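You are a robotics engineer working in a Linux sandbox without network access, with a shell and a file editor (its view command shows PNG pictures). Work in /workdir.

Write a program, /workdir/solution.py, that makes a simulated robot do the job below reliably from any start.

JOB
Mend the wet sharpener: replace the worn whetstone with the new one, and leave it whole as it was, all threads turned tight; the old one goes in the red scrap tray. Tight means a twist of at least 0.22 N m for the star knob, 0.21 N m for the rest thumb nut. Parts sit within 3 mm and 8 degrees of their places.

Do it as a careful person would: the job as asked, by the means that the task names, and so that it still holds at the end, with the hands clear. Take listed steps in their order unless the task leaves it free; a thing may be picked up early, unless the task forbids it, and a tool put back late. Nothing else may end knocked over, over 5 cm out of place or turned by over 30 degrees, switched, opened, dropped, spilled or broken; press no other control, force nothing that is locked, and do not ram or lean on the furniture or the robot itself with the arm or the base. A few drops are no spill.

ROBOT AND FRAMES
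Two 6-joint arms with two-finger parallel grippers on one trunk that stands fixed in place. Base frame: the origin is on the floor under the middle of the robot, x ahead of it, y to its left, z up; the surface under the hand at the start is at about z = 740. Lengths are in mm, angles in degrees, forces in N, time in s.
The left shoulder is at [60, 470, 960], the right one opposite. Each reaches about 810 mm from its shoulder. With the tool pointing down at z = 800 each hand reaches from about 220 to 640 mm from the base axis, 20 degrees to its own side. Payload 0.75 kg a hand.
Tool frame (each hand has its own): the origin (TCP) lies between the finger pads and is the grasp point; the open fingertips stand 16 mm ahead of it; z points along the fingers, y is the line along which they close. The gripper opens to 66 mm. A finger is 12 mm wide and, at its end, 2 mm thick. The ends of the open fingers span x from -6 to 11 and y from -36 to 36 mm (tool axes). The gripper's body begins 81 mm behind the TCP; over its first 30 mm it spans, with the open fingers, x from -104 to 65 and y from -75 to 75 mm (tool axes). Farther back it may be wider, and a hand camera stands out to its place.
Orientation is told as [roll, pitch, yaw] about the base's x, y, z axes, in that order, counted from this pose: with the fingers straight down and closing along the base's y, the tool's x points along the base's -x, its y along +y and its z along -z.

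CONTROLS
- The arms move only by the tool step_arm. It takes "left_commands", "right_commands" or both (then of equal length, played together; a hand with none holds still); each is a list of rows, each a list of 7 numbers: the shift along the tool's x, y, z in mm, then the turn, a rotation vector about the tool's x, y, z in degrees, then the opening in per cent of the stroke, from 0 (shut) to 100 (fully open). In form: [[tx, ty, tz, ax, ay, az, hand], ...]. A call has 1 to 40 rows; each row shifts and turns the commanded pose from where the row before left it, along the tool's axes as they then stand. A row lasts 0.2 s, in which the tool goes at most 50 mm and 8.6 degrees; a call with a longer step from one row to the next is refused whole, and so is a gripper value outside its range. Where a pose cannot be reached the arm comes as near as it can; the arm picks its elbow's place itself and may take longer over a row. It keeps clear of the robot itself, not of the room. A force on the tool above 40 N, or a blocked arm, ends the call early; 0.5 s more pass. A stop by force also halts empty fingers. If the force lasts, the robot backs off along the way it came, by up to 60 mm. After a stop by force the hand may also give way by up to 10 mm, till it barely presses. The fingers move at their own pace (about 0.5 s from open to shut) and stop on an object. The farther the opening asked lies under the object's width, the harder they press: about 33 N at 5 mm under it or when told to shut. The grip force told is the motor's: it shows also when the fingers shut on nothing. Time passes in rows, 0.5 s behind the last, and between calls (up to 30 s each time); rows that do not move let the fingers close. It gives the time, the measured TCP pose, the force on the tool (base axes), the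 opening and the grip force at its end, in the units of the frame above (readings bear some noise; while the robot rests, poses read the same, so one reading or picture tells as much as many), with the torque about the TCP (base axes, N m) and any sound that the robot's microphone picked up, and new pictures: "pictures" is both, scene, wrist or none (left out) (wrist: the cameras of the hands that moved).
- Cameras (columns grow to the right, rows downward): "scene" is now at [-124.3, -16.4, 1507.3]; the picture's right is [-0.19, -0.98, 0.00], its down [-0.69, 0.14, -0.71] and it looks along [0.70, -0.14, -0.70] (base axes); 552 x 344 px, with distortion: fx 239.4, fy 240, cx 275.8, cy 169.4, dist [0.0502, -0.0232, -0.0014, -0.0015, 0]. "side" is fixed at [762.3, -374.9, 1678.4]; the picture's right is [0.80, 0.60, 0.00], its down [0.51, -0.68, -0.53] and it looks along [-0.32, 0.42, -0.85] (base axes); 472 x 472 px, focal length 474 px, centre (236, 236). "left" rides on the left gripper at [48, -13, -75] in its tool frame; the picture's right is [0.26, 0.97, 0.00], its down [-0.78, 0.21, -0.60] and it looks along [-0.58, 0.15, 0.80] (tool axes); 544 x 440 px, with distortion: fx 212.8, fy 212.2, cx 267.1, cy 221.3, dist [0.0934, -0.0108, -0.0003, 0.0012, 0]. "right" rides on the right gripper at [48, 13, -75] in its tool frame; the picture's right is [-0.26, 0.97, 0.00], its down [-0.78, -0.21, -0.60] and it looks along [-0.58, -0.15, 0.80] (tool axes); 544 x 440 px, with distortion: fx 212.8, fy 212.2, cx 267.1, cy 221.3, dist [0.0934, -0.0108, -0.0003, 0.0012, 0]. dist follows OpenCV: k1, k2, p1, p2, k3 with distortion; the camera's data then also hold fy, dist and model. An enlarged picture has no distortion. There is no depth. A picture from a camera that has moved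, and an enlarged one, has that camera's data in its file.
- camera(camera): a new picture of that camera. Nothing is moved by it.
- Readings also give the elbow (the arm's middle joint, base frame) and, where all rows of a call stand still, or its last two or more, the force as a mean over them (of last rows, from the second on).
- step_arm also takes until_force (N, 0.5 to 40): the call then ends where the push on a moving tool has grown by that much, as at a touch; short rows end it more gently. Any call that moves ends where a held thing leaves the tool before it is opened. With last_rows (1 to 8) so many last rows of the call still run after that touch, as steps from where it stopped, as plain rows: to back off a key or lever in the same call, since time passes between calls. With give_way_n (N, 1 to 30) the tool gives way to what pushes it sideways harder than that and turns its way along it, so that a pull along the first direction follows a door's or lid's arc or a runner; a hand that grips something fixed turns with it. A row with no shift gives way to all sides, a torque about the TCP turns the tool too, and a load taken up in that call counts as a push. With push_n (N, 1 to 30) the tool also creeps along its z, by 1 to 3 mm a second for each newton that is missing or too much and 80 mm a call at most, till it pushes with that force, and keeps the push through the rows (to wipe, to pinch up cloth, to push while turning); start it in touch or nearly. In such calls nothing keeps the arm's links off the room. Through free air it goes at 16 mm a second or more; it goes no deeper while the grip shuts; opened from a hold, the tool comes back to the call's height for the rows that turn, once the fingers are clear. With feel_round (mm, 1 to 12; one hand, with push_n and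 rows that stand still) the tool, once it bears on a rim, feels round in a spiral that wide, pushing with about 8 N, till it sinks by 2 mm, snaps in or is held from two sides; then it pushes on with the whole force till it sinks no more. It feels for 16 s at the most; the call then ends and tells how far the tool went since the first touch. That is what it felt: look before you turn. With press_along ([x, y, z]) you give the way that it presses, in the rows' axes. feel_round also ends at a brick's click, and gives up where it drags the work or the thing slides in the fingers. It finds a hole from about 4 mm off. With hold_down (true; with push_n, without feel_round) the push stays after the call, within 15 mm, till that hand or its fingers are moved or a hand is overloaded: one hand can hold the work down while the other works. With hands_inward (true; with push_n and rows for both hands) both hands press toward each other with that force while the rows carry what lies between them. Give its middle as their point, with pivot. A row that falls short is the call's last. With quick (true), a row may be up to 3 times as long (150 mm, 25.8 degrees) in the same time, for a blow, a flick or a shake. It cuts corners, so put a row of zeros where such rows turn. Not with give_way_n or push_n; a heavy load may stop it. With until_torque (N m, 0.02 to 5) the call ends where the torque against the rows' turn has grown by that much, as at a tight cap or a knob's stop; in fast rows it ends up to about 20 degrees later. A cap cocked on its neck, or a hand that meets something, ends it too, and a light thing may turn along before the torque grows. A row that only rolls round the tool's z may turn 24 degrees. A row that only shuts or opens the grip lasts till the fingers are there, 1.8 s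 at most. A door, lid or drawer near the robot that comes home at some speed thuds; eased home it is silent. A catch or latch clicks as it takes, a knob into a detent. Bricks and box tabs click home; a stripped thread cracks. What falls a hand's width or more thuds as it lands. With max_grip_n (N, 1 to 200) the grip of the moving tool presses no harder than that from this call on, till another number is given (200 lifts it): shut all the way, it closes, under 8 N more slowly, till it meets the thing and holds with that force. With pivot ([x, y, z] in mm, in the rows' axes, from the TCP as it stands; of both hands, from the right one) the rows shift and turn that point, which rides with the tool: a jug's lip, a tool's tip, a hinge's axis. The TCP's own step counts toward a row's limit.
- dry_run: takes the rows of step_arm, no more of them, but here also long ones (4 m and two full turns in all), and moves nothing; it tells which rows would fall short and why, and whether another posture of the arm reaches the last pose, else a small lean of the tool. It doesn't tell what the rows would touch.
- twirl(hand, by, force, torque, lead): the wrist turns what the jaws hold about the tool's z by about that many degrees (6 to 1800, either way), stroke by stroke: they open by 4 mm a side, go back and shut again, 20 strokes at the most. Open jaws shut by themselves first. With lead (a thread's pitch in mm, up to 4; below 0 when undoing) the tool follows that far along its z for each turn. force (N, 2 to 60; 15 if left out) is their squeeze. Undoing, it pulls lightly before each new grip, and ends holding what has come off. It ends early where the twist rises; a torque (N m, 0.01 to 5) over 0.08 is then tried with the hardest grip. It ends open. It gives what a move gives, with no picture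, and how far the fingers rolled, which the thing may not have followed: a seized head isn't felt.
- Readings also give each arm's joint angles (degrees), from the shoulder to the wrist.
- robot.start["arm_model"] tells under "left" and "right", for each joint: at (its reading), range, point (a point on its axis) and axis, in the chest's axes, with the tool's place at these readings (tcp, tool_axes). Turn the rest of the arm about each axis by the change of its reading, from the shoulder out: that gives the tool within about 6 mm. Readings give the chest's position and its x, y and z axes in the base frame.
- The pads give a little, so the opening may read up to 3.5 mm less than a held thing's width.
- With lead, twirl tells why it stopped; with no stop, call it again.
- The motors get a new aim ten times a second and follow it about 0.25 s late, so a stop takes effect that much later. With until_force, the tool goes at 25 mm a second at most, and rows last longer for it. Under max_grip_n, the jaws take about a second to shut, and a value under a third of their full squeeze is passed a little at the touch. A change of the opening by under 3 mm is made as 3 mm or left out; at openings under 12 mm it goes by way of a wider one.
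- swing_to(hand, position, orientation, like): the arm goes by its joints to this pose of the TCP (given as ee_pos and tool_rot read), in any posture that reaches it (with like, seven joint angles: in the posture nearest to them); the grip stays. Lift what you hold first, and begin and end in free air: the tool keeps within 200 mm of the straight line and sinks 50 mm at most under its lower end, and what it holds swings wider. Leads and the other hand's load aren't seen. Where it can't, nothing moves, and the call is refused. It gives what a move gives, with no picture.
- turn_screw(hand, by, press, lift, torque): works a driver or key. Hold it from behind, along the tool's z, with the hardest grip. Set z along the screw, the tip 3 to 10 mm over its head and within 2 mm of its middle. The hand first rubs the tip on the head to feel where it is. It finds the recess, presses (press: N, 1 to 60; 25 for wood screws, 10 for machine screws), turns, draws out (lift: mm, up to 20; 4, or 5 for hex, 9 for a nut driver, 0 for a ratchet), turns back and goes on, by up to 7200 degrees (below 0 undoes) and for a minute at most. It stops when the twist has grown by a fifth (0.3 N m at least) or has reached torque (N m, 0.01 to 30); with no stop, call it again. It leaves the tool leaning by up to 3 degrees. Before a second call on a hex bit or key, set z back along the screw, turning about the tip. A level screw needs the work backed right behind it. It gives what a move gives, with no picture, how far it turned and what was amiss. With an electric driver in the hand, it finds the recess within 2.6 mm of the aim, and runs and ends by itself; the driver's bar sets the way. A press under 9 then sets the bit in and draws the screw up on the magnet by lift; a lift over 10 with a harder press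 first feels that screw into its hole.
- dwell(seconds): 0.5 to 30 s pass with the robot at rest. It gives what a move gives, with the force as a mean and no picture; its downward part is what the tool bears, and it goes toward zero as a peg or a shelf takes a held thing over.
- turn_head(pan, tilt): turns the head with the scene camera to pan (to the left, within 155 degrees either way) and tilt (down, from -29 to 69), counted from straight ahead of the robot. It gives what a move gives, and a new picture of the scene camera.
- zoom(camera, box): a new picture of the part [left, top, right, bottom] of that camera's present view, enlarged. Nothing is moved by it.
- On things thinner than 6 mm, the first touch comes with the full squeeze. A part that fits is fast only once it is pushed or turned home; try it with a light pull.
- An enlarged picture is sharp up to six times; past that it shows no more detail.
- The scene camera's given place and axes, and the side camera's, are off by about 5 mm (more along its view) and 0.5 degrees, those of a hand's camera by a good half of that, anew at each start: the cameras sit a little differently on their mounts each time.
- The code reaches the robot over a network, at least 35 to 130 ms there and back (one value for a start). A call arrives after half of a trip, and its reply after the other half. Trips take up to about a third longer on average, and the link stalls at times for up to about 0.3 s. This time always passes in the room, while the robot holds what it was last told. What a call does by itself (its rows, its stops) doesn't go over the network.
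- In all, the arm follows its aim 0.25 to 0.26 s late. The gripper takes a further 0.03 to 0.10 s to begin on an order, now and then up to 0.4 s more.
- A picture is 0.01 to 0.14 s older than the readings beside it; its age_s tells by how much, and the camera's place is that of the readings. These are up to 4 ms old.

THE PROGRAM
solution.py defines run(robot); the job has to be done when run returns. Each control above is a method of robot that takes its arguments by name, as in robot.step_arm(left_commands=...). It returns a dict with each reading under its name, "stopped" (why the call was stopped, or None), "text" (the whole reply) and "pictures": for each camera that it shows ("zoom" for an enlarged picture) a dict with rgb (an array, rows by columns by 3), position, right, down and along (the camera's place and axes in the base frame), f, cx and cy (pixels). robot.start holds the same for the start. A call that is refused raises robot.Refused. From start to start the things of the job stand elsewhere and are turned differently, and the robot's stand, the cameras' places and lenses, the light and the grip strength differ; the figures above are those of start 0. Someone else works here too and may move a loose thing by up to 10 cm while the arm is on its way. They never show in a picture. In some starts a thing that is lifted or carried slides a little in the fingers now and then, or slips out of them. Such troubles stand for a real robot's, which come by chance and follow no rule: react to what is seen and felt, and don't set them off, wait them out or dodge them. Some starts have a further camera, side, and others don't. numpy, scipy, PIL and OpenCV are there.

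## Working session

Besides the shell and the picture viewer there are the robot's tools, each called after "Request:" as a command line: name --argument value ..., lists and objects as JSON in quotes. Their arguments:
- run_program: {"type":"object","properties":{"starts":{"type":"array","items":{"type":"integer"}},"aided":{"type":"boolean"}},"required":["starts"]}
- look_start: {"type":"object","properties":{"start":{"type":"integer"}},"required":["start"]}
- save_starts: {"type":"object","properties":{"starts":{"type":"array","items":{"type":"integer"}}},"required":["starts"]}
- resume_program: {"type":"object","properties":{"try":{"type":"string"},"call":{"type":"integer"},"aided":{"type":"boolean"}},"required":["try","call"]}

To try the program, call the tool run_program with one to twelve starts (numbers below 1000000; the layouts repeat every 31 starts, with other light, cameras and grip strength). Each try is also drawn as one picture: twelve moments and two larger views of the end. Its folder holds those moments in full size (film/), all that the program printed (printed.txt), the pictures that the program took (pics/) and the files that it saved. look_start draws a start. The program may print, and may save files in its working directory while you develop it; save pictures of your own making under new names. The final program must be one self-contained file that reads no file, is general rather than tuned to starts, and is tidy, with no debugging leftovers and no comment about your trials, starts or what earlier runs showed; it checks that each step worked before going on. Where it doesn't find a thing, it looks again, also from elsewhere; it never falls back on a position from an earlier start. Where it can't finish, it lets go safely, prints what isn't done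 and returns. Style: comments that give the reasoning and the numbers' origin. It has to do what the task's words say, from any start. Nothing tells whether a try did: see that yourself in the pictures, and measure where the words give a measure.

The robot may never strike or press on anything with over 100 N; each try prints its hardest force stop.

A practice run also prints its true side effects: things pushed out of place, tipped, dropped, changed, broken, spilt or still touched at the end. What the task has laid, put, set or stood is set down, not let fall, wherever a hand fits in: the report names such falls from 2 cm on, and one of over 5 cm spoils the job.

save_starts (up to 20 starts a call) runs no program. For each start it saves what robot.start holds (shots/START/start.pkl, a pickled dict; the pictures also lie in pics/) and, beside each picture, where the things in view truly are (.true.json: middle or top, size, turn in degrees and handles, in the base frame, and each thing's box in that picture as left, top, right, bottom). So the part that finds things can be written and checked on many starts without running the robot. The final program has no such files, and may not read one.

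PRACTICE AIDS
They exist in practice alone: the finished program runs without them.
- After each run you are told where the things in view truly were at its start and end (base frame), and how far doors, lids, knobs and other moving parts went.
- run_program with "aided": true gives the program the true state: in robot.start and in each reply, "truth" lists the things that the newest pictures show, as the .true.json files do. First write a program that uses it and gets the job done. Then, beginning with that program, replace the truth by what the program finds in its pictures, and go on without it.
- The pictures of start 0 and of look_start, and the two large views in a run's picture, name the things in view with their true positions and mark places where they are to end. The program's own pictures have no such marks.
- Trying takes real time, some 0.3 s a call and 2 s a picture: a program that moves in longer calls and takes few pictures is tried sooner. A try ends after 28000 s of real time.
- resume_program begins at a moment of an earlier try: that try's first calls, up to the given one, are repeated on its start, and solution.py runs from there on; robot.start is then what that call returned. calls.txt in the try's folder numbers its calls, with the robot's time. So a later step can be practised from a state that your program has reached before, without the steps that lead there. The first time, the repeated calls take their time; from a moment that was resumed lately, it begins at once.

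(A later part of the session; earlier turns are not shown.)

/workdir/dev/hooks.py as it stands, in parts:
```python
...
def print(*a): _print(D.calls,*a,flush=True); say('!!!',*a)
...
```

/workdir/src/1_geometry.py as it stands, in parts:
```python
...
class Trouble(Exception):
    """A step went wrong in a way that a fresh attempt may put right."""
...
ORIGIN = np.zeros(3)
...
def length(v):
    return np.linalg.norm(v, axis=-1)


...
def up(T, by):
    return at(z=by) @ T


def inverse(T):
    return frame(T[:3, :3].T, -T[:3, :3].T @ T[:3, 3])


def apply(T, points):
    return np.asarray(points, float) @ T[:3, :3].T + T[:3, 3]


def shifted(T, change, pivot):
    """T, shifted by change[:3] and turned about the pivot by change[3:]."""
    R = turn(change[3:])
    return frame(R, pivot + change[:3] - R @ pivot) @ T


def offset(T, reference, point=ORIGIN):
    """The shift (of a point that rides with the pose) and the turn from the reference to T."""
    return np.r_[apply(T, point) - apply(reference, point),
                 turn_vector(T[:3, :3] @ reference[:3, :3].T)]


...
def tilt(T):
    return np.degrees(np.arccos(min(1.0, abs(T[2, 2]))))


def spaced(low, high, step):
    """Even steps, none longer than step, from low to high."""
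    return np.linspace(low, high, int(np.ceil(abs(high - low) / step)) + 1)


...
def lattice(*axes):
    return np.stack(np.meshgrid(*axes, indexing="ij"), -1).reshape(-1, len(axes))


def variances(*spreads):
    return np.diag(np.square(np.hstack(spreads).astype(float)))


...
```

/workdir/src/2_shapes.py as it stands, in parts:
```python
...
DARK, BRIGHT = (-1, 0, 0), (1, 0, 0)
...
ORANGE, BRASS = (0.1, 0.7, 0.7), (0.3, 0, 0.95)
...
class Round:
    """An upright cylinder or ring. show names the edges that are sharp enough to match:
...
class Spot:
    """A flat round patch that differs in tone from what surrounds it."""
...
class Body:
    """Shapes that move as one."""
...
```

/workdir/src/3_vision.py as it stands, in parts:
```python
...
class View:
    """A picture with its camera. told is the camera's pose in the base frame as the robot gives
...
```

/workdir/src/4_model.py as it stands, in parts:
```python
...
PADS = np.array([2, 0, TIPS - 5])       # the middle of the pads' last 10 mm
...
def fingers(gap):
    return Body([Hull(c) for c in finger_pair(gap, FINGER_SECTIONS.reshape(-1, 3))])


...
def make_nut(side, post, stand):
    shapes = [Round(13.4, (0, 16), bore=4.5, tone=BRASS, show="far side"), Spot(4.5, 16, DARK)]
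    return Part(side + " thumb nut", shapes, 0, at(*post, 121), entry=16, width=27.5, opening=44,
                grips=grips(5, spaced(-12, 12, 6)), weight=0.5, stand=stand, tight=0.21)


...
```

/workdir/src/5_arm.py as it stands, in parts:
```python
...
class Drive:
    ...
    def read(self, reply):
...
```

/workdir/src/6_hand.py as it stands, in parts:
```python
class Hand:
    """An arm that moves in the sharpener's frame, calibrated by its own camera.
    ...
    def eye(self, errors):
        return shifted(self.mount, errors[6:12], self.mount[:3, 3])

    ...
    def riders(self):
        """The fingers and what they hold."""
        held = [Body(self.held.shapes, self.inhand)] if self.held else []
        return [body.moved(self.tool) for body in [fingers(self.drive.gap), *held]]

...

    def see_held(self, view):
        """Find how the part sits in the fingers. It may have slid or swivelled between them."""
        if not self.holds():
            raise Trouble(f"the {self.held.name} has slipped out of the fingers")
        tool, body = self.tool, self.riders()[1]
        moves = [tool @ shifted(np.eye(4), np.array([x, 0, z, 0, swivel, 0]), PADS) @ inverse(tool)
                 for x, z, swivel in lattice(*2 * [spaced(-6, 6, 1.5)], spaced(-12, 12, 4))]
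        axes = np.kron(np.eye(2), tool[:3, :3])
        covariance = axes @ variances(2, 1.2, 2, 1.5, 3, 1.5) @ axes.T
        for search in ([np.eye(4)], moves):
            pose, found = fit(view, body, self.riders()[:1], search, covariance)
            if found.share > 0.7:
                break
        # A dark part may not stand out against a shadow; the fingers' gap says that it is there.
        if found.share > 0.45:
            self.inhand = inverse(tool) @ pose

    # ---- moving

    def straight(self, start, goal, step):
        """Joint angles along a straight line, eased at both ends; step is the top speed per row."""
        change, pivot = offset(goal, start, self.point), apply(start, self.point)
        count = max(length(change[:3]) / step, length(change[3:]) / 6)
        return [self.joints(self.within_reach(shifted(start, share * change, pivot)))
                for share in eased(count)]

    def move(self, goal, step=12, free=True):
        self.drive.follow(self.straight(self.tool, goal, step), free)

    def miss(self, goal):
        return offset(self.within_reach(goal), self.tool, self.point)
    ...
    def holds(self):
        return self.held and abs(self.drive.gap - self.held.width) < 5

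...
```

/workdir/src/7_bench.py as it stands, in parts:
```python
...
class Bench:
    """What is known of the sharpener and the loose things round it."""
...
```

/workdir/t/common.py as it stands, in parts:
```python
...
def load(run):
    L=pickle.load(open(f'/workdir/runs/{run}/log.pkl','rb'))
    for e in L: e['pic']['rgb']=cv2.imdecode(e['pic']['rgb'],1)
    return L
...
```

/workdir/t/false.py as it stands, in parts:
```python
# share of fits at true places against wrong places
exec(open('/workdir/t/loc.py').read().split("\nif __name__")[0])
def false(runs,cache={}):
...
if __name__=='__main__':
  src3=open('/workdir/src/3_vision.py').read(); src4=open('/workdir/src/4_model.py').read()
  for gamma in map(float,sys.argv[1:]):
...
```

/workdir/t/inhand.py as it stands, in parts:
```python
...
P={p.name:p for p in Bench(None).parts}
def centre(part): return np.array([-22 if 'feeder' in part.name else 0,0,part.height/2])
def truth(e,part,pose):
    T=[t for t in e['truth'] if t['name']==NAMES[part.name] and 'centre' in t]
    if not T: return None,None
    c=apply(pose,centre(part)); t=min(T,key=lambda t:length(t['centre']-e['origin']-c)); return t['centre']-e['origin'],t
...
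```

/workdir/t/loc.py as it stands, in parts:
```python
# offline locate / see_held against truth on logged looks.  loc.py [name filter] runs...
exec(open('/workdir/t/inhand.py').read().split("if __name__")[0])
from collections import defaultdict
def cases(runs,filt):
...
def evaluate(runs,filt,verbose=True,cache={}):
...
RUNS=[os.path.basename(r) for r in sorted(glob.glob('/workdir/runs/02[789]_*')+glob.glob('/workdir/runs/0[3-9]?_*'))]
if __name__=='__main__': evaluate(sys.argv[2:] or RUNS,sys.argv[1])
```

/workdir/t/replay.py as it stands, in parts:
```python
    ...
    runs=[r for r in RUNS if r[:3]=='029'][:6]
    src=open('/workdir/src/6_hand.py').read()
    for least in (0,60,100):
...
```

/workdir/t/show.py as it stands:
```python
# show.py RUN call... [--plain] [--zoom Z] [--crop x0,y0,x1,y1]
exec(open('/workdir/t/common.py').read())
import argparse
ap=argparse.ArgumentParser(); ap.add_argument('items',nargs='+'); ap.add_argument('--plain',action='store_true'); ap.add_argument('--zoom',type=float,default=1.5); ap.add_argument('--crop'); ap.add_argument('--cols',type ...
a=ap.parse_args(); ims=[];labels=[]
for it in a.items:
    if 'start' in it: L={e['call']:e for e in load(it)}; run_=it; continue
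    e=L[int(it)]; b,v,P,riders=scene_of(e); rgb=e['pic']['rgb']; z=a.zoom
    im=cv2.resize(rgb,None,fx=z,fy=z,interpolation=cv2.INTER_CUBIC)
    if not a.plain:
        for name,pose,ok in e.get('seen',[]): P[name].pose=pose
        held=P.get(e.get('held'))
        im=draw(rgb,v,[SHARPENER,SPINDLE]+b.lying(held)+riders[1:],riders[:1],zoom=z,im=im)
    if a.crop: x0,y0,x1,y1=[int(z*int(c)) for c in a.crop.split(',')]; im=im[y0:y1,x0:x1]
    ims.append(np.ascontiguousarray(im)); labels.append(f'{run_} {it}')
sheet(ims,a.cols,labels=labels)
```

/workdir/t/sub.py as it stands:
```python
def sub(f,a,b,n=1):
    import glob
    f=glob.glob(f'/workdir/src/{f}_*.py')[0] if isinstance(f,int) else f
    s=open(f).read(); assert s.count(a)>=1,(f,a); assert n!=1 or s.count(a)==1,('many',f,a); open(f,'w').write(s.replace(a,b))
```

View /workdir/v/a.png

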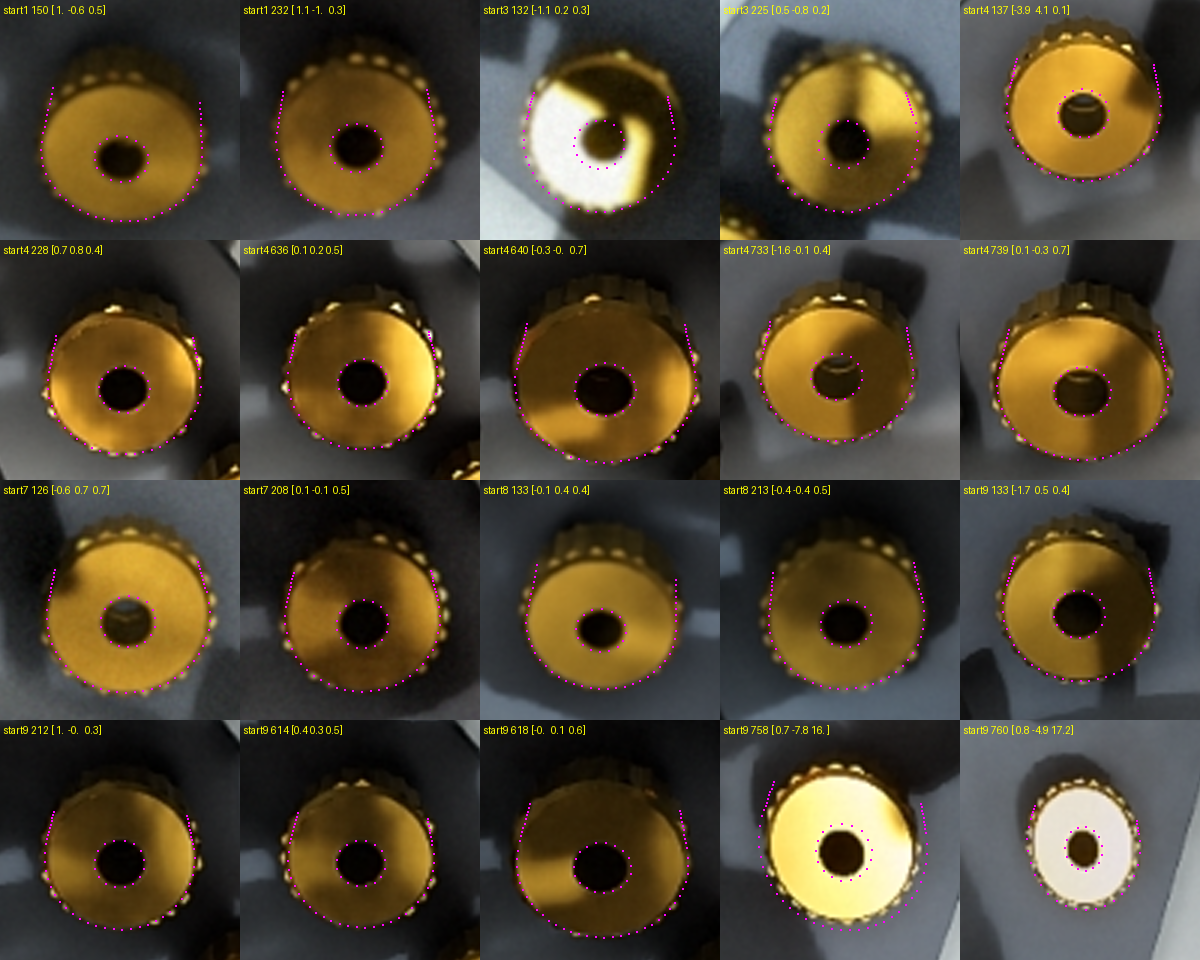

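```bash
cd /workdir && python t/loc.py nut
```

```text
    027_start5 230 right thumb nut True [(np.float64(0.87), 45)] [-2.4 -1.9  5.3]
    029_start4 137 left thumb nut True [(np.float64(0.94), 47)] [-3.9  4.1  0.1]
    029_start7 208 right thumb nut True [(np.float64(0.94), 50)] [-2.1 -1.9  5.2]
thumb nut seat       n  87 fail 0 mean [ 0.22 -0.04 -0.63] sd [0.13 0.33 0.56] max [0.5 0.8 2. ] share min 0.67 med 0.86 tilt 0.0
thumb nut stand      n  27 fail 0 mean [ 0.42  0.04 -0.8 ] sd [1.37 0.73 1.3 ] max [5.4 1.6 5.3] share min 0.58 med 0.81 tilt 0.0
```

```bash
cd /workdir && cat > t/held.py <<'E'
# offline see_held against truth
exec(open('/workdir/t/loc.py').read().split("\nif __name__")[0])
def held_cases(runs,cache={}):
    if tuple(runs) not in cache:
        out=[]
        for run in runs:
            first=None
            for e in load(run):
                if not e.get('held'): first=None; continue
                if first is None: first=e['inhand']
                if e['truth']: out.append((run,e,first))
        cache[tuple(runs)]=out
    return cache[tuple(runs)]
if __name__=='__main__':
    R=defaultdict(list)
    for run,e,first in held_cases(RUNS):
        p=P[e['held']]; c,t=truth(e,p,e['tool']@first)
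        if c is None: continue
        true=apply(inverse(e['tool']),c); g=apply(first,centre(p))
        R[p.name.replace('left ','').replace('right ','')].append((run,e['call'],true,g,t['tilt'],tilt(e['tool']@first)))
    for k,r in R.items():
        d=np.array([x[2]-x[3] for x in r]); ty=np.array([x[2][1] for x in r]); ok=length(d)<3
        print(k,len(r),'true-grip mean',d[ok].mean(0),'sd',d[ok].std(0),'| true y',np.abs(ty[ok]).mean().round(2),(ty[ok].std() if 'stone' not in k or 'flange' in k else np.abs(ty[ok]).std()).round(2),'tilt',np.percentile([x[4] for x in r],[50,90,100]),np.percentile([x[5] for x in r],[50,90,100]))
        for x,dd in zip(r,d):
            if length(dd)>=3: print('      ',x[0],x[1],dd,x[4],round(x[5],1))
E
python t/held.py
```

```text
drip feeder 12 true-grip mean [ 0.26  0.25 -0.46] sd [0.66 0.91 0.92] | true y 14.43 15.86 tilt [1. 1. 1.] [0.5  0.68 1.3 ]
thumb nut 35 true-grip mean [-0.39  0.13 -0.3 ] sd [0.88 0.82 0.79] | true y 0.43 0.56 tilt [ 0.  12.2 20. ] [ 0.28 11.86 20.28]
       029_start3 124 [ 2.5  -1.32 -1.12] 0 0.1
       029_start4 220 [ 1.55 -0.34 -2.84] 0 0.3
tool rest 14 true-grip mean [ 0.21 -0.06  0.49] sd [0.43 0.63 0.84] | true y 0.42 0.47 tilt [0.  0.7 1. ] [0.18 0.38 0.43]
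star knob 27 true-grip mean [-0.13 -0.3  -0.7 ] sd [0.45 0.5  0.5 ] | true y 0.37 0.46 tilt [1. 1. 6.] [0.23 0.59 5.55]
stone flange 21 true-grip mean [ 0.81  0.   -0.15] sd [0.62 0.59 0.77] | true y 0.35 0.44 tilt [0. 1. 4.] [0.23 1.31 4.74]
       027_start0 344 [1.55 0.98 5.91] 0 0.2
       029_start4 363 [ 2.48 -0.41 -2.6 ] 1 0.2
       029_start7 454 [0.67 0.58 5.17] 1 0.3
       029_start7 456 [ 0.01 -0.03  5.18] 4 3.0
worn stone 7 true-grip mean [ 0.31 -0.55  0.53] sd [0.25 0.68 0.79] | true y 44.29 0.43 tilt [0.  1.4 2. ] [0.27 0.4  0.4 ]
       029_start1 390 [ 2.21 -0.72  4.14] 2 0.4
new stone 27 true-grip mean [ 0.63  0.41 -0.55] sd [0.54 0.86 0.62] | true y 44.01 0.43 tilt [1. 2. 2.] [0.62 1.   3.07]
       029_start1 530 [-0.8  -0.35 -3.22] 2 3.1
```

```bash
cd /workdir && python - <<'E'
exec(open('/workdir/t/sub.py').read())
s=open('/workdir/src/6_hand.py').read()
a=s.index("    def see_held(self, view):"); b=s.index("    # ---- moving")
s=s[:a]+'''    def see_held(self, view):
        """Find how the part sits in the fingers. One picture tells its distance badly, so it is
        taken to be where it was gripped, unless it has clearly slid down or swivelled."""
        if not self.holds():
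            raise Trouble(f"the {self.held.name} has slipped out of the fingers")
        tool, axes = self.tool, np.kron(np.eye(2), self.tool[:3, :3])
        body = Body(self.held.shapes, tool @ self.gripped)
        firm = axes @ variances(0.7, 0.4, 0.7, 0.7, 1, 2 if self.held.tight else 1) @ axes.T

        def trial(changes, covariance):
            moves = [shifted(np.eye(4), change, apply(tool, PADS)) for change in changes]
            return fit(view, body, self.riders()[:1], moves, covariance)

        pose, found = trial(lattice([0], [0], spaced(-9, 1.5, 1.5), [0], [0], [0]),
                            firm + variances(0, 0, 4, ORIGIN))
        if found.share < 0.55:
            changes = lattice(spaced(-6, 6, 1.5), [0], spaced(-3, 9, 1.5), [0],
                              spaced(-12, 12, 4), [0])
            other, loose = trial(changes @ axes.T, 6 * firm)
            if loose.share > 0.75:
                pose, found = other, loose
        if found.share < 0.45:      # it may not stand out against a shadow
            return
        if (length(offset(pose, body.pose).reshape(2, 3)) > (3, 4)).any():
            self.gripped = inverse(tool) @ pose
        else:
            pose, _ = trial([np.zeros(6)], firm)
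        self.inhand = inverse(tool) @ pose

'''+s[b:]
open('/workdir/src/6_hand.py','w').write(s)
E
cat >> t/held.py <<'E'
E
python - <<'E'
s=open('/workdir/t/held.py').read()
a=s.index("if __name__=='__main__':")
s=s[:a]+'''class FakeHand(Hand):
    def __init__(s,e,p,grip):
        s.e=e; s.held=p; s.gripped=s.inhand=grip; s.drive=type('D',(),dict(gap=e['gap']))
    tool=property(lambda s:s.e['tool'])
def held_eval(runs,filt='',verbose=True,slide=0):
    R=defaultdict(list); Q={p.name:p for p in Bench(None).parts}; last=None
    for run,e,first in held_cases(runs):
        p=Q[e['held']]
        if filt not in p.name: continue
        c,t=truth(e,p,e['tool']@first)
        if c is None or t['tilt']>4: continue
        g=first.copy(); g[1,3]=np.sign(g[1,3])*44.3 if 'n stone' in p.name or 'w stone' in p.name else 0
        g=inverse(e['tool'])@up(e['tool']@g,slide)
        h=FakeHand(e,p,g); v=View(e['pic']); v.pose=e['pose']
        got=[]; global fit; old=fit
        def fit(*a,**k): r=old(*a,**k); got.append(round(float(r[1].share),2)); return r
        try: Hand.see_held(h,v)
        except Trouble: continue
        finally: fit=old
        err=(e['tool']@h.inhand)[:3,:3]@centre(p)+(e['tool']@h.inhand)[:3,3]-c
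        R[p.name.replace('left ','').replace('right ','')].append((*(err@e['tool'][:3,:3]),tilt(e['tool']@h.inhand)-t['tilt'],max(got),h.gripped is not g))
        if verbose and (length(err[:2])>1.3 or abs(err[2])>2 or (h.gripped is not g)!=bool(slide) or max(got)<0.55): print('   ',run,e['call'],p.name,got,(err@e['tool'][:3,:3]).round(1),'SLID' if h.gripped is not g else '')
    for k,r in R.items():
        r=np.array(r,float); print(f'{k:14s} n {len(r)} mean {r[:,:4].mean(0)} sd {r[:,:4].std(0)} max {np.abs(r[:,:4]).max(0).round(1)} share min {r[:,4].min()} med {np.median(r[:,4]):.2f} slid {r[:,5].sum()}')
if __name__=='__main__':
    held_eval(RUNS,sys.argv[1]); print('slide 5'); held_eval(RUNS,sys.argv[1],False,5)
'''
open('/workdir/t/held.py','w').write(s)
E
python t/held.py ''
```

```text
    027_start0 200 right thumb nut [0.74, 0.75] [ 0.5 -1.3  0.2] 
    027_start0 344 stone flange [0.81] [-0.4 -0.6  0.3] SLID
    027_start2 137 left thumb nut [0.8, 0.77] [0.4 2.  0.4] 
    027_start2 390 stone flange [0.9, 0.9] [-1.5 -0.1 -0.7] 
    027_start5 222 right thumb nut [0.75, 0.77] [ 1.7 -0.4 -0.3] 
    027_start5 357 star knob [0.91, 0.93] [-0.7  1.1  1.2] 
    029_start1 142 left thumb nut [0.83, 0.83] [-1.3 -0.3  1. ] 
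    029_start1 390 worn stone [0.87] [-0.2  0.7 -1.2] SLID
    029_start1 415 new stone [0.82, 0.81] [-1.2 -0.   1. ] 
    029_start3 45 drip feeder [0.8, 0.8] [-1.4 -0.5  0.3] 
    029_start3 124 left thumb nut [0.25, 0.39] [-2.5 -0.5  1.1] 
    029_start3 437 new stone [0.84, 0.84] [ 1.3 -0.1 -0.7] 
    029_start4 129 left thumb nut [0.81, 0.81] [1.1 0.6 2.3] 
    029_start4 220 right thumb nut [0.72, 0.69] [-1.5  0.1  2.6] 
    029_start4 248 tool rest [0.88, 0.88] [-1.4  1.2  1.7] 
    029_start4 363 stone flange [0.8, 0.78] [-1.8  0.4  2.1] 
    029_start4 647 right thumb nut [0.5, 0.54, 0.53] [0.3 0.  0.5] 
    029_start4 749 left thumb nut [0.76, 0.76] [ 0.9 -0.9 -1.4] 
    029_start7 454 stone flange [0.81] [-0.7 -0.2  0. ] SLID
    029_start7 456 stone flange [0.7] [-0.2  0.4  0. ] SLID
    029_start8 46 drip feeder [0.98, 0.98] [ 0.9 -0.9  1.7] 
    029_start8 439 stone flange [0.78, 0.72] [-1.7 -0.1 -0.8] 
    029_start8 441 stone flange [0.9, 0.9] [-1.6  0.2 -1.4] 
    029_start9 125 left thumb nut [0.63, 0.59] [ 1.4 -0.2  1.2] 
drip feeder    n 12 mean [-0.07 -0.1   0.34  0.18] sd [0.68 0.54 0.72 0.67] max [1.4 0.9 1.7 1.4] share min 0.8 med 0.90 slid 0.0
thumb nut      n 28 mean [ 0.1  -0.09  0.34  0.21] sd [0.94 0.65 0.97 0.43] max [2.5 2.  2.6 0.8] share min 0.39 med 0.71 slid 0.0
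tool rest      n 14 mean [-0.32  0.23 -0.49  0.35] sd [0.46 0.42 0.83 0.4 ] max [1.4 1.2 1.7 0.8] share min 0.8 med 0.85 slid 0.0
star knob      n 26 mean [ 0.2   0.14  0.65 -0.09] sd [0.39 0.39 0.44 0.49] max [0.9 1.1 1.5 0.8] share min 0.86 med 0.92 slid 0.0
stone flange   n 21 mean [-0.62 -0.    0.15  0.09] sd [0.58 0.42 0.67 0.59] max [1.8 0.8 2.1 1.3] share min 0.61 med 0.81 slid 3.0
worn stone     n 7 mean [ 0.12  0.27 -0.73  0.04] sd [0.23 0.5  0.66 0.31] max [0.4 1.  1.4 0.6] share min 0.87 med 0.91 slid 1.0
new stone      n 27 mean [ 0.31  0.15 -0.01 -0.12] sd [0.51 0.3  0.52 0.74] max [1.3 0.9 1.3 1.8] share min 0.69 med 0.83 slid 0.0
slide 5
drip feeder    n 12 mean [-0.06 -0.11  0.32  0.17] sd [0.68 0.53 0.69 0.66] max [1.3 0.9 1.5 1.4] share min 0.8 med 0.90 slid 12.0
thumb nut      n 28 mean [ 0.19 -0.09  0.02  0.19] sd [0.95 0.65 1.33 0.43] max [2.5 2.  3.9 0.8] share min 0.38 med 0.70 slid 27.0
tool rest      n 14 mean [-0.4   0.22 -0.37  0.34] sd [0.44 0.45 1.06 0.4 ] max [1.4 1.3 1.6 0.8] share min 0.8 med 0.85 slid 14.0
star knob      n 26 mean [ 0.24  0.14  0.58 -0.08] sd [0.39 0.4  0.41 0.48] max [0.9 1.1 1.3 0.7] share min 0.83 med 0.91 slid 26.0
stone flange   n 21 mean [-0.56 -0.01  0.03  0.08] sd [0.6  0.45 0.77 0.61] max [1.8 0.8 1.5 1.2] share min 0.61 med 0.81 slid 20.0
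worn stone     n 7 mean [ 0.12  0.27 -0.73  0.04] sd [0.23 0.5  0.65 0.32] max [0.4 1.  1.4 0.6] share min 0.87 med 0.91 slid 7.0
new stone      n 27 mean [ 0.32  0.12 -0.21 -0.2 ] sd [0.49 0.31 0.69 0.75] max [1.2 0.8 2.1 1.8] share min 0.63 med 0.82 slid 25.0
```

```bash
cd /workdir && cat > t/a.py <<'E'
exec(open('/workdir/t/held.py').read().split("\nif __name__")[0])
src4=open('/workdir/src/4_model.py').read()
old='[Round(13.4, (0, 16), bore=4.5, tone=BRASS, show="far side"), Spot(4.5, 16, DARK)]'
V=['[Round(13.4, (0, 16), bore=4.5, tone=BRASS, show="far side"), Spot(4.5, 16, DARK)]',
'[Round(13.6, (0, 16), bore=4.2, tone=BRASS, show="far side bore")]',
'[Round(13.4, (0, 16), bore=4.2, tone=BRASS, show="far side bore")]',
'[Round(13.6, (0, 16), bore=4.2, tone=BRASS, show="far side bore foot")]',
'[Round(13.6, (0, 16), bore=4.2, tone=BRASS, show="far side"), Round(13, (15, 16), bore=4.2, show="bore")]',
'[Round(13.8, (0, 16), bore=4.2, tone=BRASS, show="far side bore")]']
for v in V[int(sys.argv[1])::2]:
    exec(src4.replace(old,v)); print(v); evaluate(RUNS,'nut',False); held_eval(RUNS,'nut',False)
E
(OMP_NUM_THREADS=1 python t/a.py 0 > /tmp/a1.txt &  OMP_NUM_THREADS=1 python t/a.py 1 > /tmp/a2.txt; wait); cat /tmp/a1.txt /tmp/a2.txt
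```

```text
[Round(13.4, (0, 16), bore=4.5, tone=BRASS, show="far side"), Spot(4.5, 16, DARK)]
thumb nut seat       n  87 fail 0 mean [ 0.22 -0.04 -0.63] sd [0.13 0.33 0.56] max [0.5 0.8 2. ] share min 0.67 med 0.86 tilt 0.0
thumb nut stand      n  27 fail 0 mean [ 0.42  0.04 -0.8 ] sd [1.37 0.73 1.3 ] max [5.4 1.6 5.3] share min 0.58 med 0.81 tilt 0.0
thumb nut      n 28 mean [ 0.1  -0.09  0.34  0.21] sd [0.94 0.65 0.97 0.43] max [2.5 2.  2.6 0.8] share min 0.39 med 0.71 slid 0.0
[Round(13.4, (0, 16), bore=4.2, tone=BRASS, show="far side bore")]
thumb nut seat       n  87 fail 0 mean [ 0.16 -0.04 -0.35] sd [0.16 0.33 0.59] max [0.5 0.8 1.5] share min 0.74 med 0.92 tilt 0.0
thumb nut stand      n  27 fail 0 mean [ 0.42  0.09 -0.46] sd [1.2  0.6  0.41] max [5.3 1.6 1.9] share min 0.76 med 0.94 tilt 0.0
thumb nut      n 28 mean [ 0.12 -0.1   0.36  0.26] sd [0.94 0.65 0.96 0.47] max [2.5 2.  2.4 0.9] share min 0.44 med 0.75 slid 0.0
[Round(13.6, (0, 16), bore=4.2, tone=BRASS, show="far side"), Round(13, (15, 16), bore=4.2, show="bore")]
thumb nut seat       n  87 fail 0 mean [ 0.07 -0.05  0.02] sd [0.15 0.34 0.58] max [0.4 0.7 1.5] share min 0.74 med 0.93 tilt 0.0
thumb nut stand      n  27 fail 0 mean [ 0.35  0.08 -0.22] sd [1.17 0.61 0.34] max [5.3 1.6 0.7] share min 0.84 med 0.94 tilt 0.0
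thumb nut      n 28 mean [ 0.13 -0.08  0.49  0.29] sd [0.94 0.67 0.95 0.47] max [2.5 2.1 2.6 0.9] share min 0.55 med 0.81 slid 0.0
[Round(13.6, (0, 16), bore=4.2, tone=BRASS, show="far side bore")]
thumb nut seat       n  87 fail 0 mean [ 0.05 -0.05  0.06] sd [0.15 0.35 0.58] max [0.4 0.8 1.4] share min 0.71 med 0.92 tilt 0.0
thumb nut stand      n  27 fail 0 mean [ 0.37  0.09 -0.24] sd [1.19 0.59 0.34] max [5.3 1.6 1.2] share min 0.84 med 0.96 tilt 0.0
thumb nut      n 28 mean [ 0.14 -0.08  0.49  0.3 ] sd [0.94 0.67 0.95 0.48] max [2.5 2.1 2.6 1. ] share min 0.31 med 0.77 slid 0.0
[Round(13.6, (0, 16), bore=4.2, tone=BRASS, show="far side bore foot")]
thumb nut seat       n  87 fail 0 mean [-0.18 -0.06  0.29] sd [0.59 0.42 1.23] max [2.9 1.1 5.2] share min 0.60 med 0.75 tilt 4.5
thumb nut stand      n  27 fail 0 mean [ 0.03 -0.01  0.15] sd [1.06 0.63 0.71] max [4.3 1.3 3.5] share min 0.64 med 0.73 tilt 0.0
thumb nut      n 28 mean [-0.25 -0.12  0.72  0.22] sd [0.98 0.7  0.98 0.43] max [2.5 2.1 2.8 1. ] share min 0.55 med 0.66 slid 0.0
[Round(13.8, (0, 16), bore=4.2, tone=BRASS, show="far side bore")]
thumb nut seat       n  87 fail 0 mean [-0.06 -0.05  0.47] sd [0.15 0.36 0.6 ] max [0.5 0.7 2. ] share min 0.71 med 0.92 tilt 0.0
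thumb nut stand      n  27 fail 0 mean [0.26 0.07 0.06] sd [1.19 0.64 0.37] max [5.3 1.7 1.4] share min 0.79 med 0.94 tilt 0.0
thumb nut      n 28 mean [ 0.15 -0.08  0.62  0.34] sd [0.93 0.69 0.94 0.49] max [2.5 2.1 2.7 1. ] share min 0.31 med 0.78 slid 0.0
```

```bash
cd /workdir && python - <<'E'
exec(open('/workdir/t/sub.py').read())
sub(4,'''    shapes = [Round(13.4, (0, 16), bore=4.5, tone=BRASS, show="far side"), Spot(4.5, 16, DARK)]
''','''    shapes = [Round(13.6, (0, 16), bore=4.2, tone=BRASS, show="far side"),
              Round(13, (15, 16), bore=4.2, show="bore")]       # anything may show through the bore
''')
E
ls runs/029_start4 runs/029_start4/film; grep -n "=====" runs/029_start4/dbg.txt | head -30; python t/show.py 029_start4 431 435 447 636 --plain --zoom 1.2 2>&1 | tail -1; grep -n "look" runs/029_start4/dbg.txt | sed -n 45,62p
```

```text
runs/029_start4:
calls.txt
ck0.pkl
ck1.pkl
ck10.pkl
ck11.pkl
ck12.pkl
ck13.pkl
ck14.pkl
ck15.pkl
ck16.pkl
ck17.pkl
ck18.pkl
ck19.pkl
ck2.pkl
ck20.pkl
ck21.pkl
ck3.pkl
ck4.pkl
ck5.pkl
ck6.pkl
ck7.pkl
ck8.pkl
ck9.pkl
dbg.txt
film
film.png
log.pkl
moves.pkl
pics
printed.txt
solution.py

runs/029_start4/film:
00_0s.png
01_56s.png
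02_94s.png
03_160s.png
04_224s.png
05_347s.png
06_485s.png
07_709s.png
08_839s.png
09_1035s.png
10_1216s.png
11_1429s.png
1:   0 ===== 0 find the sharpener t 0 wall 0 cpu 1
2:   4 ===== 1 find the scrap tray t 9.0 wall 19 cpu 6
4:   6 ===== 2 find the new stone t 9.0 wall 66 cpu 23
6:   8 ===== 3 calibrate the left hand t 9.0 wall 74 cpu 24
14:  14 ===== 4 calibrate the right hand t 50.6 wall 98 cpu 25
23:  21 ===== 5 take off the drip feeder t 72.2 wall 122 cpu 26
45:  55 ===== 6 take off the left thumb nut t 129.8 wall 195 cpu 30
75: 137 ===== 7 take off the right thumb nut t 270.0 wall 447 cpu 32
106: 228 ===== 8 take off the tool rest t 421.5 wall 740 cpu 38
127: 258 ===== 9 take off the star knob t 465.3 wall 814 cpu 39
155: 340 ===== 10 take off the stone flange t 598.5 wall 1042 cpu 41
175: 372 ===== 11 put the worn stone in the scrap tray t 647.6 wall 1112 cpu 42
195: 398 ===== 12 fit the new stone t 690.7 wall 1176 cpu 43
237: 459 ===== 13 fit the stone flange t 787.0 wall 1308 cpu 46
259: 491 ===== 14 fit the star knob t 832.7 wall 1393 cpu 47
281: 522 ===== 15 tighten the star knob t 876.8 wall 1461 cpu 47
300: 589 ===== 16 fit the tool rest t 987.6 wall 1691 cpu 48
322: 633 ===== 17 fit the right thumb nut t 1043.9 wall 1781 cpu 49
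344: 660 ===== 18 tighten the right thumb nut t 1079.6 wall 1837 cpu 50
366: 730 ===== 19 fit the left thumb nut t 1202.2 wall 2084 cpu 51
387: 759 ===== 20 tighten the left thumb nut t 1239.9 wall 2144 cpu 51
409: 831 ===== 21 fit the drip feeder t 1355.4 wall 2392 cpu 52
KeyError: 431
202: 405   look l 0.92 87 innov [-0.93 -0.09  0.58  0.21 -0.19  0.09] at [ 42. 265.  34.]
208: 415   look l 0.77 121 innov [ 0.82 -1.21  0.26  0.39 -0.32  0.34] at [-46. 200.  47.]
213: 426   look l 0.74 111 innov [ 0.   -0.34  0.24  0.22 -0.12  0.25] at [-82. 174.  47.]
217: 430   look r 0.58 30 innov [ 0.41  1.25  1.89 -0.02 -0.63  0.52] at [-68. 236.  45.]
221: 436   look r 0.69 33 innov [ 0.15  0.03  0.52 -0.29 -0.19  0.15] at [-65. 235.  19.]
227: 444   look r 0.93 122 innov [ 1.07  0.89 -2.93  0.25  0.11  0.19] at [ -0.   1. 107.]
230: 447   look r 0.95 115 innov [ 0.51  1.12 -2.1   0.38  0.11  0.07] at [-1. -0. 97.]
235: 459   look r 0.94 221 innov [-0.06 -0.5  -0.26  0.02  0.01  0.07] at [-31.  34. 133.]
239: 462   look r 0.6 6 innov [-0.57  0.05 -0.03  0.    0.09  0.11] at [ -94. -288.   33.]
243: 466   look r 0.56 5 innov [ 0.21 -0.12 -0.   -0.   -0.   -0.26] at [ -94. -290.   13.]
249: 473   look r 0.96 267 innov [-0.8   0.35  1.04  0.02 -0.06 -0.05] at [  1.  -1. 147.]
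252: 475   look r 0.93 263 innov [-0.14 -0.06 -0.21 -0.06 -0.1  -0.02] at [  0.  -1. 139.]
257: 491   look r 0.87 284 innov [ 0.03  0.09 -0.06  0.04 -0.1  -0.  ] at [  3.  -0. 142.]
261: 494   look r 0.76 208 innov [ 0.28  0.47 -0.15  0.1  -0.11  0.04] at [ 99. -82. 117.]
265: 498   look r 0.72 163 innov [-0.03  0.3  -0.08  0.03 -0.03  0.04] at [100. -80.  89.]
271: 507   look r 0.93 273 innov [-0.1  -0.6   0.02 -0.09  0.25  0.  ] at [  0.  -1. 147.]
274: 509   look r 0.86 279 innov [ 0.17 -0.03  0.03  0.02 -0.07 -0.13] at [ -1.  -1. 138.]
279: 522   look r 0.94 341 innov [-0.15  0.01 -0.17 -0.01  0.04 -0.03] at [ -1.  -1. 171.]
```

```bash
cd /workdir && python t/show.py 029_start4 405 426 430 462 --zoom 1.3; sed -n 195,237p runs/029_start4/dbg.txt | cut -c1-220
```

```text
 398 ===== 12 fit the new stone t 690.7 wall 1176 cpu 43
 399   travel [-156. -390.  287.] tilt 2 yaw -2 miss [-1.17  2.78  0.52  0.02  0.15 -0.09] bias [-0.32 -0.22  0.2   0.17  0.03 -0.6 ] play [-0.04  0.07  0.03 -0.04 -0.05 -0.01]
 400   travel [ 41. 266.  70.] tilt 24 yaw -75 miss [ 0.91  0.12  1.38  0.23 -0.11 -0.07] bias [-0.19 -0.12  0.21  0.13 -0.02 -0.22] play [ 0.02 -0.02  0.01 -0.09 -0.08  0.04]
 401   look l 0.88 100 innov [-1.19 -0.74  0.23  0.12 -0.17  0.02] at [ 42. 264.  58.]
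 401   seen new stone 0.84 183 [ 84.04 275.79  12.16] err [-1.   0.9  0.2] yaw 0.0/0.0 tilt 0.8/0
 402   settle 1 tol 1.5 [-1.05 -0.05 -4.92] -> [-0.55 -1.38  0.81 -0.31 -0.11 -0.05]
 404   slide True 15:(0.9,-1.5,0.6) 4:(-0.8,-0.2,-3.3) rot [-0.14  0.29 -0.02] F [-0.8, 1.0, 1.5]
 405   look l 0.92 87 innov [-0.93 -0.09  0.58  0.21 -0.19  0.09] at [ 42. 265.  34.]
 405   seen new stone 0.83 184 [ 84.48 275.59  11.68] err [-0.6  0.7 -0.3] yaw 0.0/0.0 tilt 1.0/0
 409   settle 4 tol 0.9 [-0.72 -0.77 -7.56] -> [-0.7  -0.1  -0.5  -0.05 -0.01 -0.4 ]
 411   took new stone 39.5 32.8 [ 8.45 44.44 25.16]
 413   slide True 4:(-0.4,0.1,0.6) 7:(-0.5,0.1,1.0) rot [-0.14  0.34  0.44] F [1.1, -2.4, -8.6]
 414   travel [-85. 180.  71.] tilt 24 yaw -60 miss [-0.04  0.24 -1.13  0.18  0.05  0.4 ] bias [-0.2  -0.21  0.39  0.33  0.01 -0.35] play [ 0.02 -0.07 -0.   -0.04 -0.1   0.  ]
 415   look l 0.77 121 innov [ 0.82 -1.21  0.26  0.39 -0.32  0.34] at [-46. 200.  47.]
 415   held new stone 0.85 176 [ 0.76 -0.25 -0.44 -0.27 -1.48  0.11] err [-0.8  0.5  0.9] yaw 14.5/16.0 tilt 1.9/1
 418   settle 3 tol 1.5 [  1.6   -0.25 -41.91] -> [-0.58  1.03 -2.18  0.24  0.31  0.04]
 420   slide True 1:(-0.6,1.4,-2.7) -2:(-0.3,1.8,-3.1) rot [ 0.57  0.09 -0.17] F [-1.7, 2.0, -2.5]
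 425   slide True 11:(0.6,0.4,1.3) 21:(0.0,1.3,0.5) 32:(0.6,0.2,2.6) rot [ 0.2  -0.09  0.05] F [0.2, -0.1, -2.4]
 426   look l 0.74 111 innov [ 0.   -0.34  0.24  0.22 -0.12  0.25] at [-82. 174.  47.]
 426   seen new stone 0.82 170 [-44.73 197.76   0.38] err [-0.9  0.9  0.4] yaw 15.2/16.0 tilt 1.2/0
 427   travel [-155.  687.  291.] tilt 2 yaw 0 miss [ 0.33 -0.78  3.48 -0.29 -0.33  0.14] bias [-0.11 -0.34  0.65 -0.3  -0.32  0.11] play [ 0.04 -0.01 -0.01 -0.02 -0.05  0.05]
 429   travel [-70. 235.  58.] tilt 24 yaw 30 miss [ 1.6  -0.09 -0.86  0.17  0.15 -0.23] bias [-0.15 -0.47  0.87  0.03 -0.19 -0.24] play [-0.02  0.09  0.05 -0.06 -0.06 -0.02]
 430   look r 0.58 30 innov [ 0.41  1.25  1.89 -0.02 -0.63  0.52] at [-68. 236.  45.]
 430   seen new stone 0.82 206 [-42.86 197.11   0.07] err [1.  0.2 0.1] yaw 15.2/16.0 tilt 1.1/0
 433   settle 3 tol 1.5 [ 2.97 -0.29 -4.82] -> [-0.25 -0.88 -0.81 -0.01  0.05  0.05]
 435   slide True 15:(-0.1,0.8,2.5) 4:(-0.3,0.7,-0.2) rot [ 0.25  0.12 -0.06] F [1.1, 0.5, 1.3]
 436   look r 0.69 33 innov [ 0.15  0.03  0.52 -0.29 -0.19  0.15] at [-65. 235.  19.]
 436   seen new stone 0.78 181 [-42.37 197.17  -0.64] err [ 1.4  0.2 -0.6] yaw 15.2/16.0 tilt 1.5/0
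 437   settle 1 tol 0.9 [-0.03  0.6  -4.86] -> [-0.64 -0.01  1.4  -0.06  0.04 -0.05]
 439   took new stone 39.8 33.1 [  7.85 -44.56  22.7 ]
 441   slide True 4:(-0.1,-1.4,-0.6) 7:(0.3,0.6,2.5) rot [ 0.23 -0.08 -0.06] F [0.4, 0.0, -6.3]
 443   travel [-33.  30. 129.] tilt 24 yaw 45 miss [-1.74 -0.51 -1.3  -0.04  0.2  -0.07] bias [-0.21 -0.38  0.46 -0.04 -0.25 -0.23] play [-0.02  0.1   0.09 -0.04 -0.09 -0.  ]
 444   look r 0.93 122 innov [ 1.07  0.89 -2.93  0.25  0.11  0.19] at [ -0.   1. 107.]
 444   held new stone 0.73 154 [ 0.7   0.12 -0.97  0.05  1.   -0.02] err [-0.8 -0.8  1. ] yaw 30.1/31.0 tilt 1.0/0
 446   settle 2 tol 1.5 [  0.92  -0.15 -11.64] -> [-0.08 -0.8  -0.97 -0.27  0.01 -0.01]
 447   look r 0.95 115 innov [ 0.51  1.12 -2.1   0.38  0.11  0.07] at [-1. -0. 97.]
 447   held new stone 0.64 135 [ 0.02 -0.1  -0.07  0.06 -0.01 -0.03] err [-1.  -0.5  1.2] yaw 29.8/31.0 tilt 0.2/1
 449   settle 2 tol 0.8 [ 1.02  0.47 -1.83] -> [ 0.29 -0.37  0.95 -0.06 -0.14 -0.01]
 453   slide True 7:(-0.5,0.7,-0.7) 4:(-1.0,-0.6,-1.2) 1:(0.0,-0.1,-1.0) -2:(-0.1,-0.2,-2.7) rot [-0.02 -0.02 -0.09] F [0.3, -1.3, 0.4]
 458   slide True 11:(-0.7,-0.5,-0.2) 21:(0.5,-0.8,-1.1) 32:(-0.8,-0.1,-1.2) rot [-0.04  0.33 -0.18] F [-0.4, 0.3, -1.6]
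 459   look r 0.94 221 innov [-0.06 -0.5  -0.26  0.02  0.01  0.07] at [-31.  34. 133.]
 459   seen new stone 0.88 166 [-0.27  0.36 85.48] err [-0.4 -0.7  0.5] yaw 30.1/31.0 tilt 1.0/0
 459 ===== 13 fit the stone flange t 787.0 wall 1308 cpu 46
```

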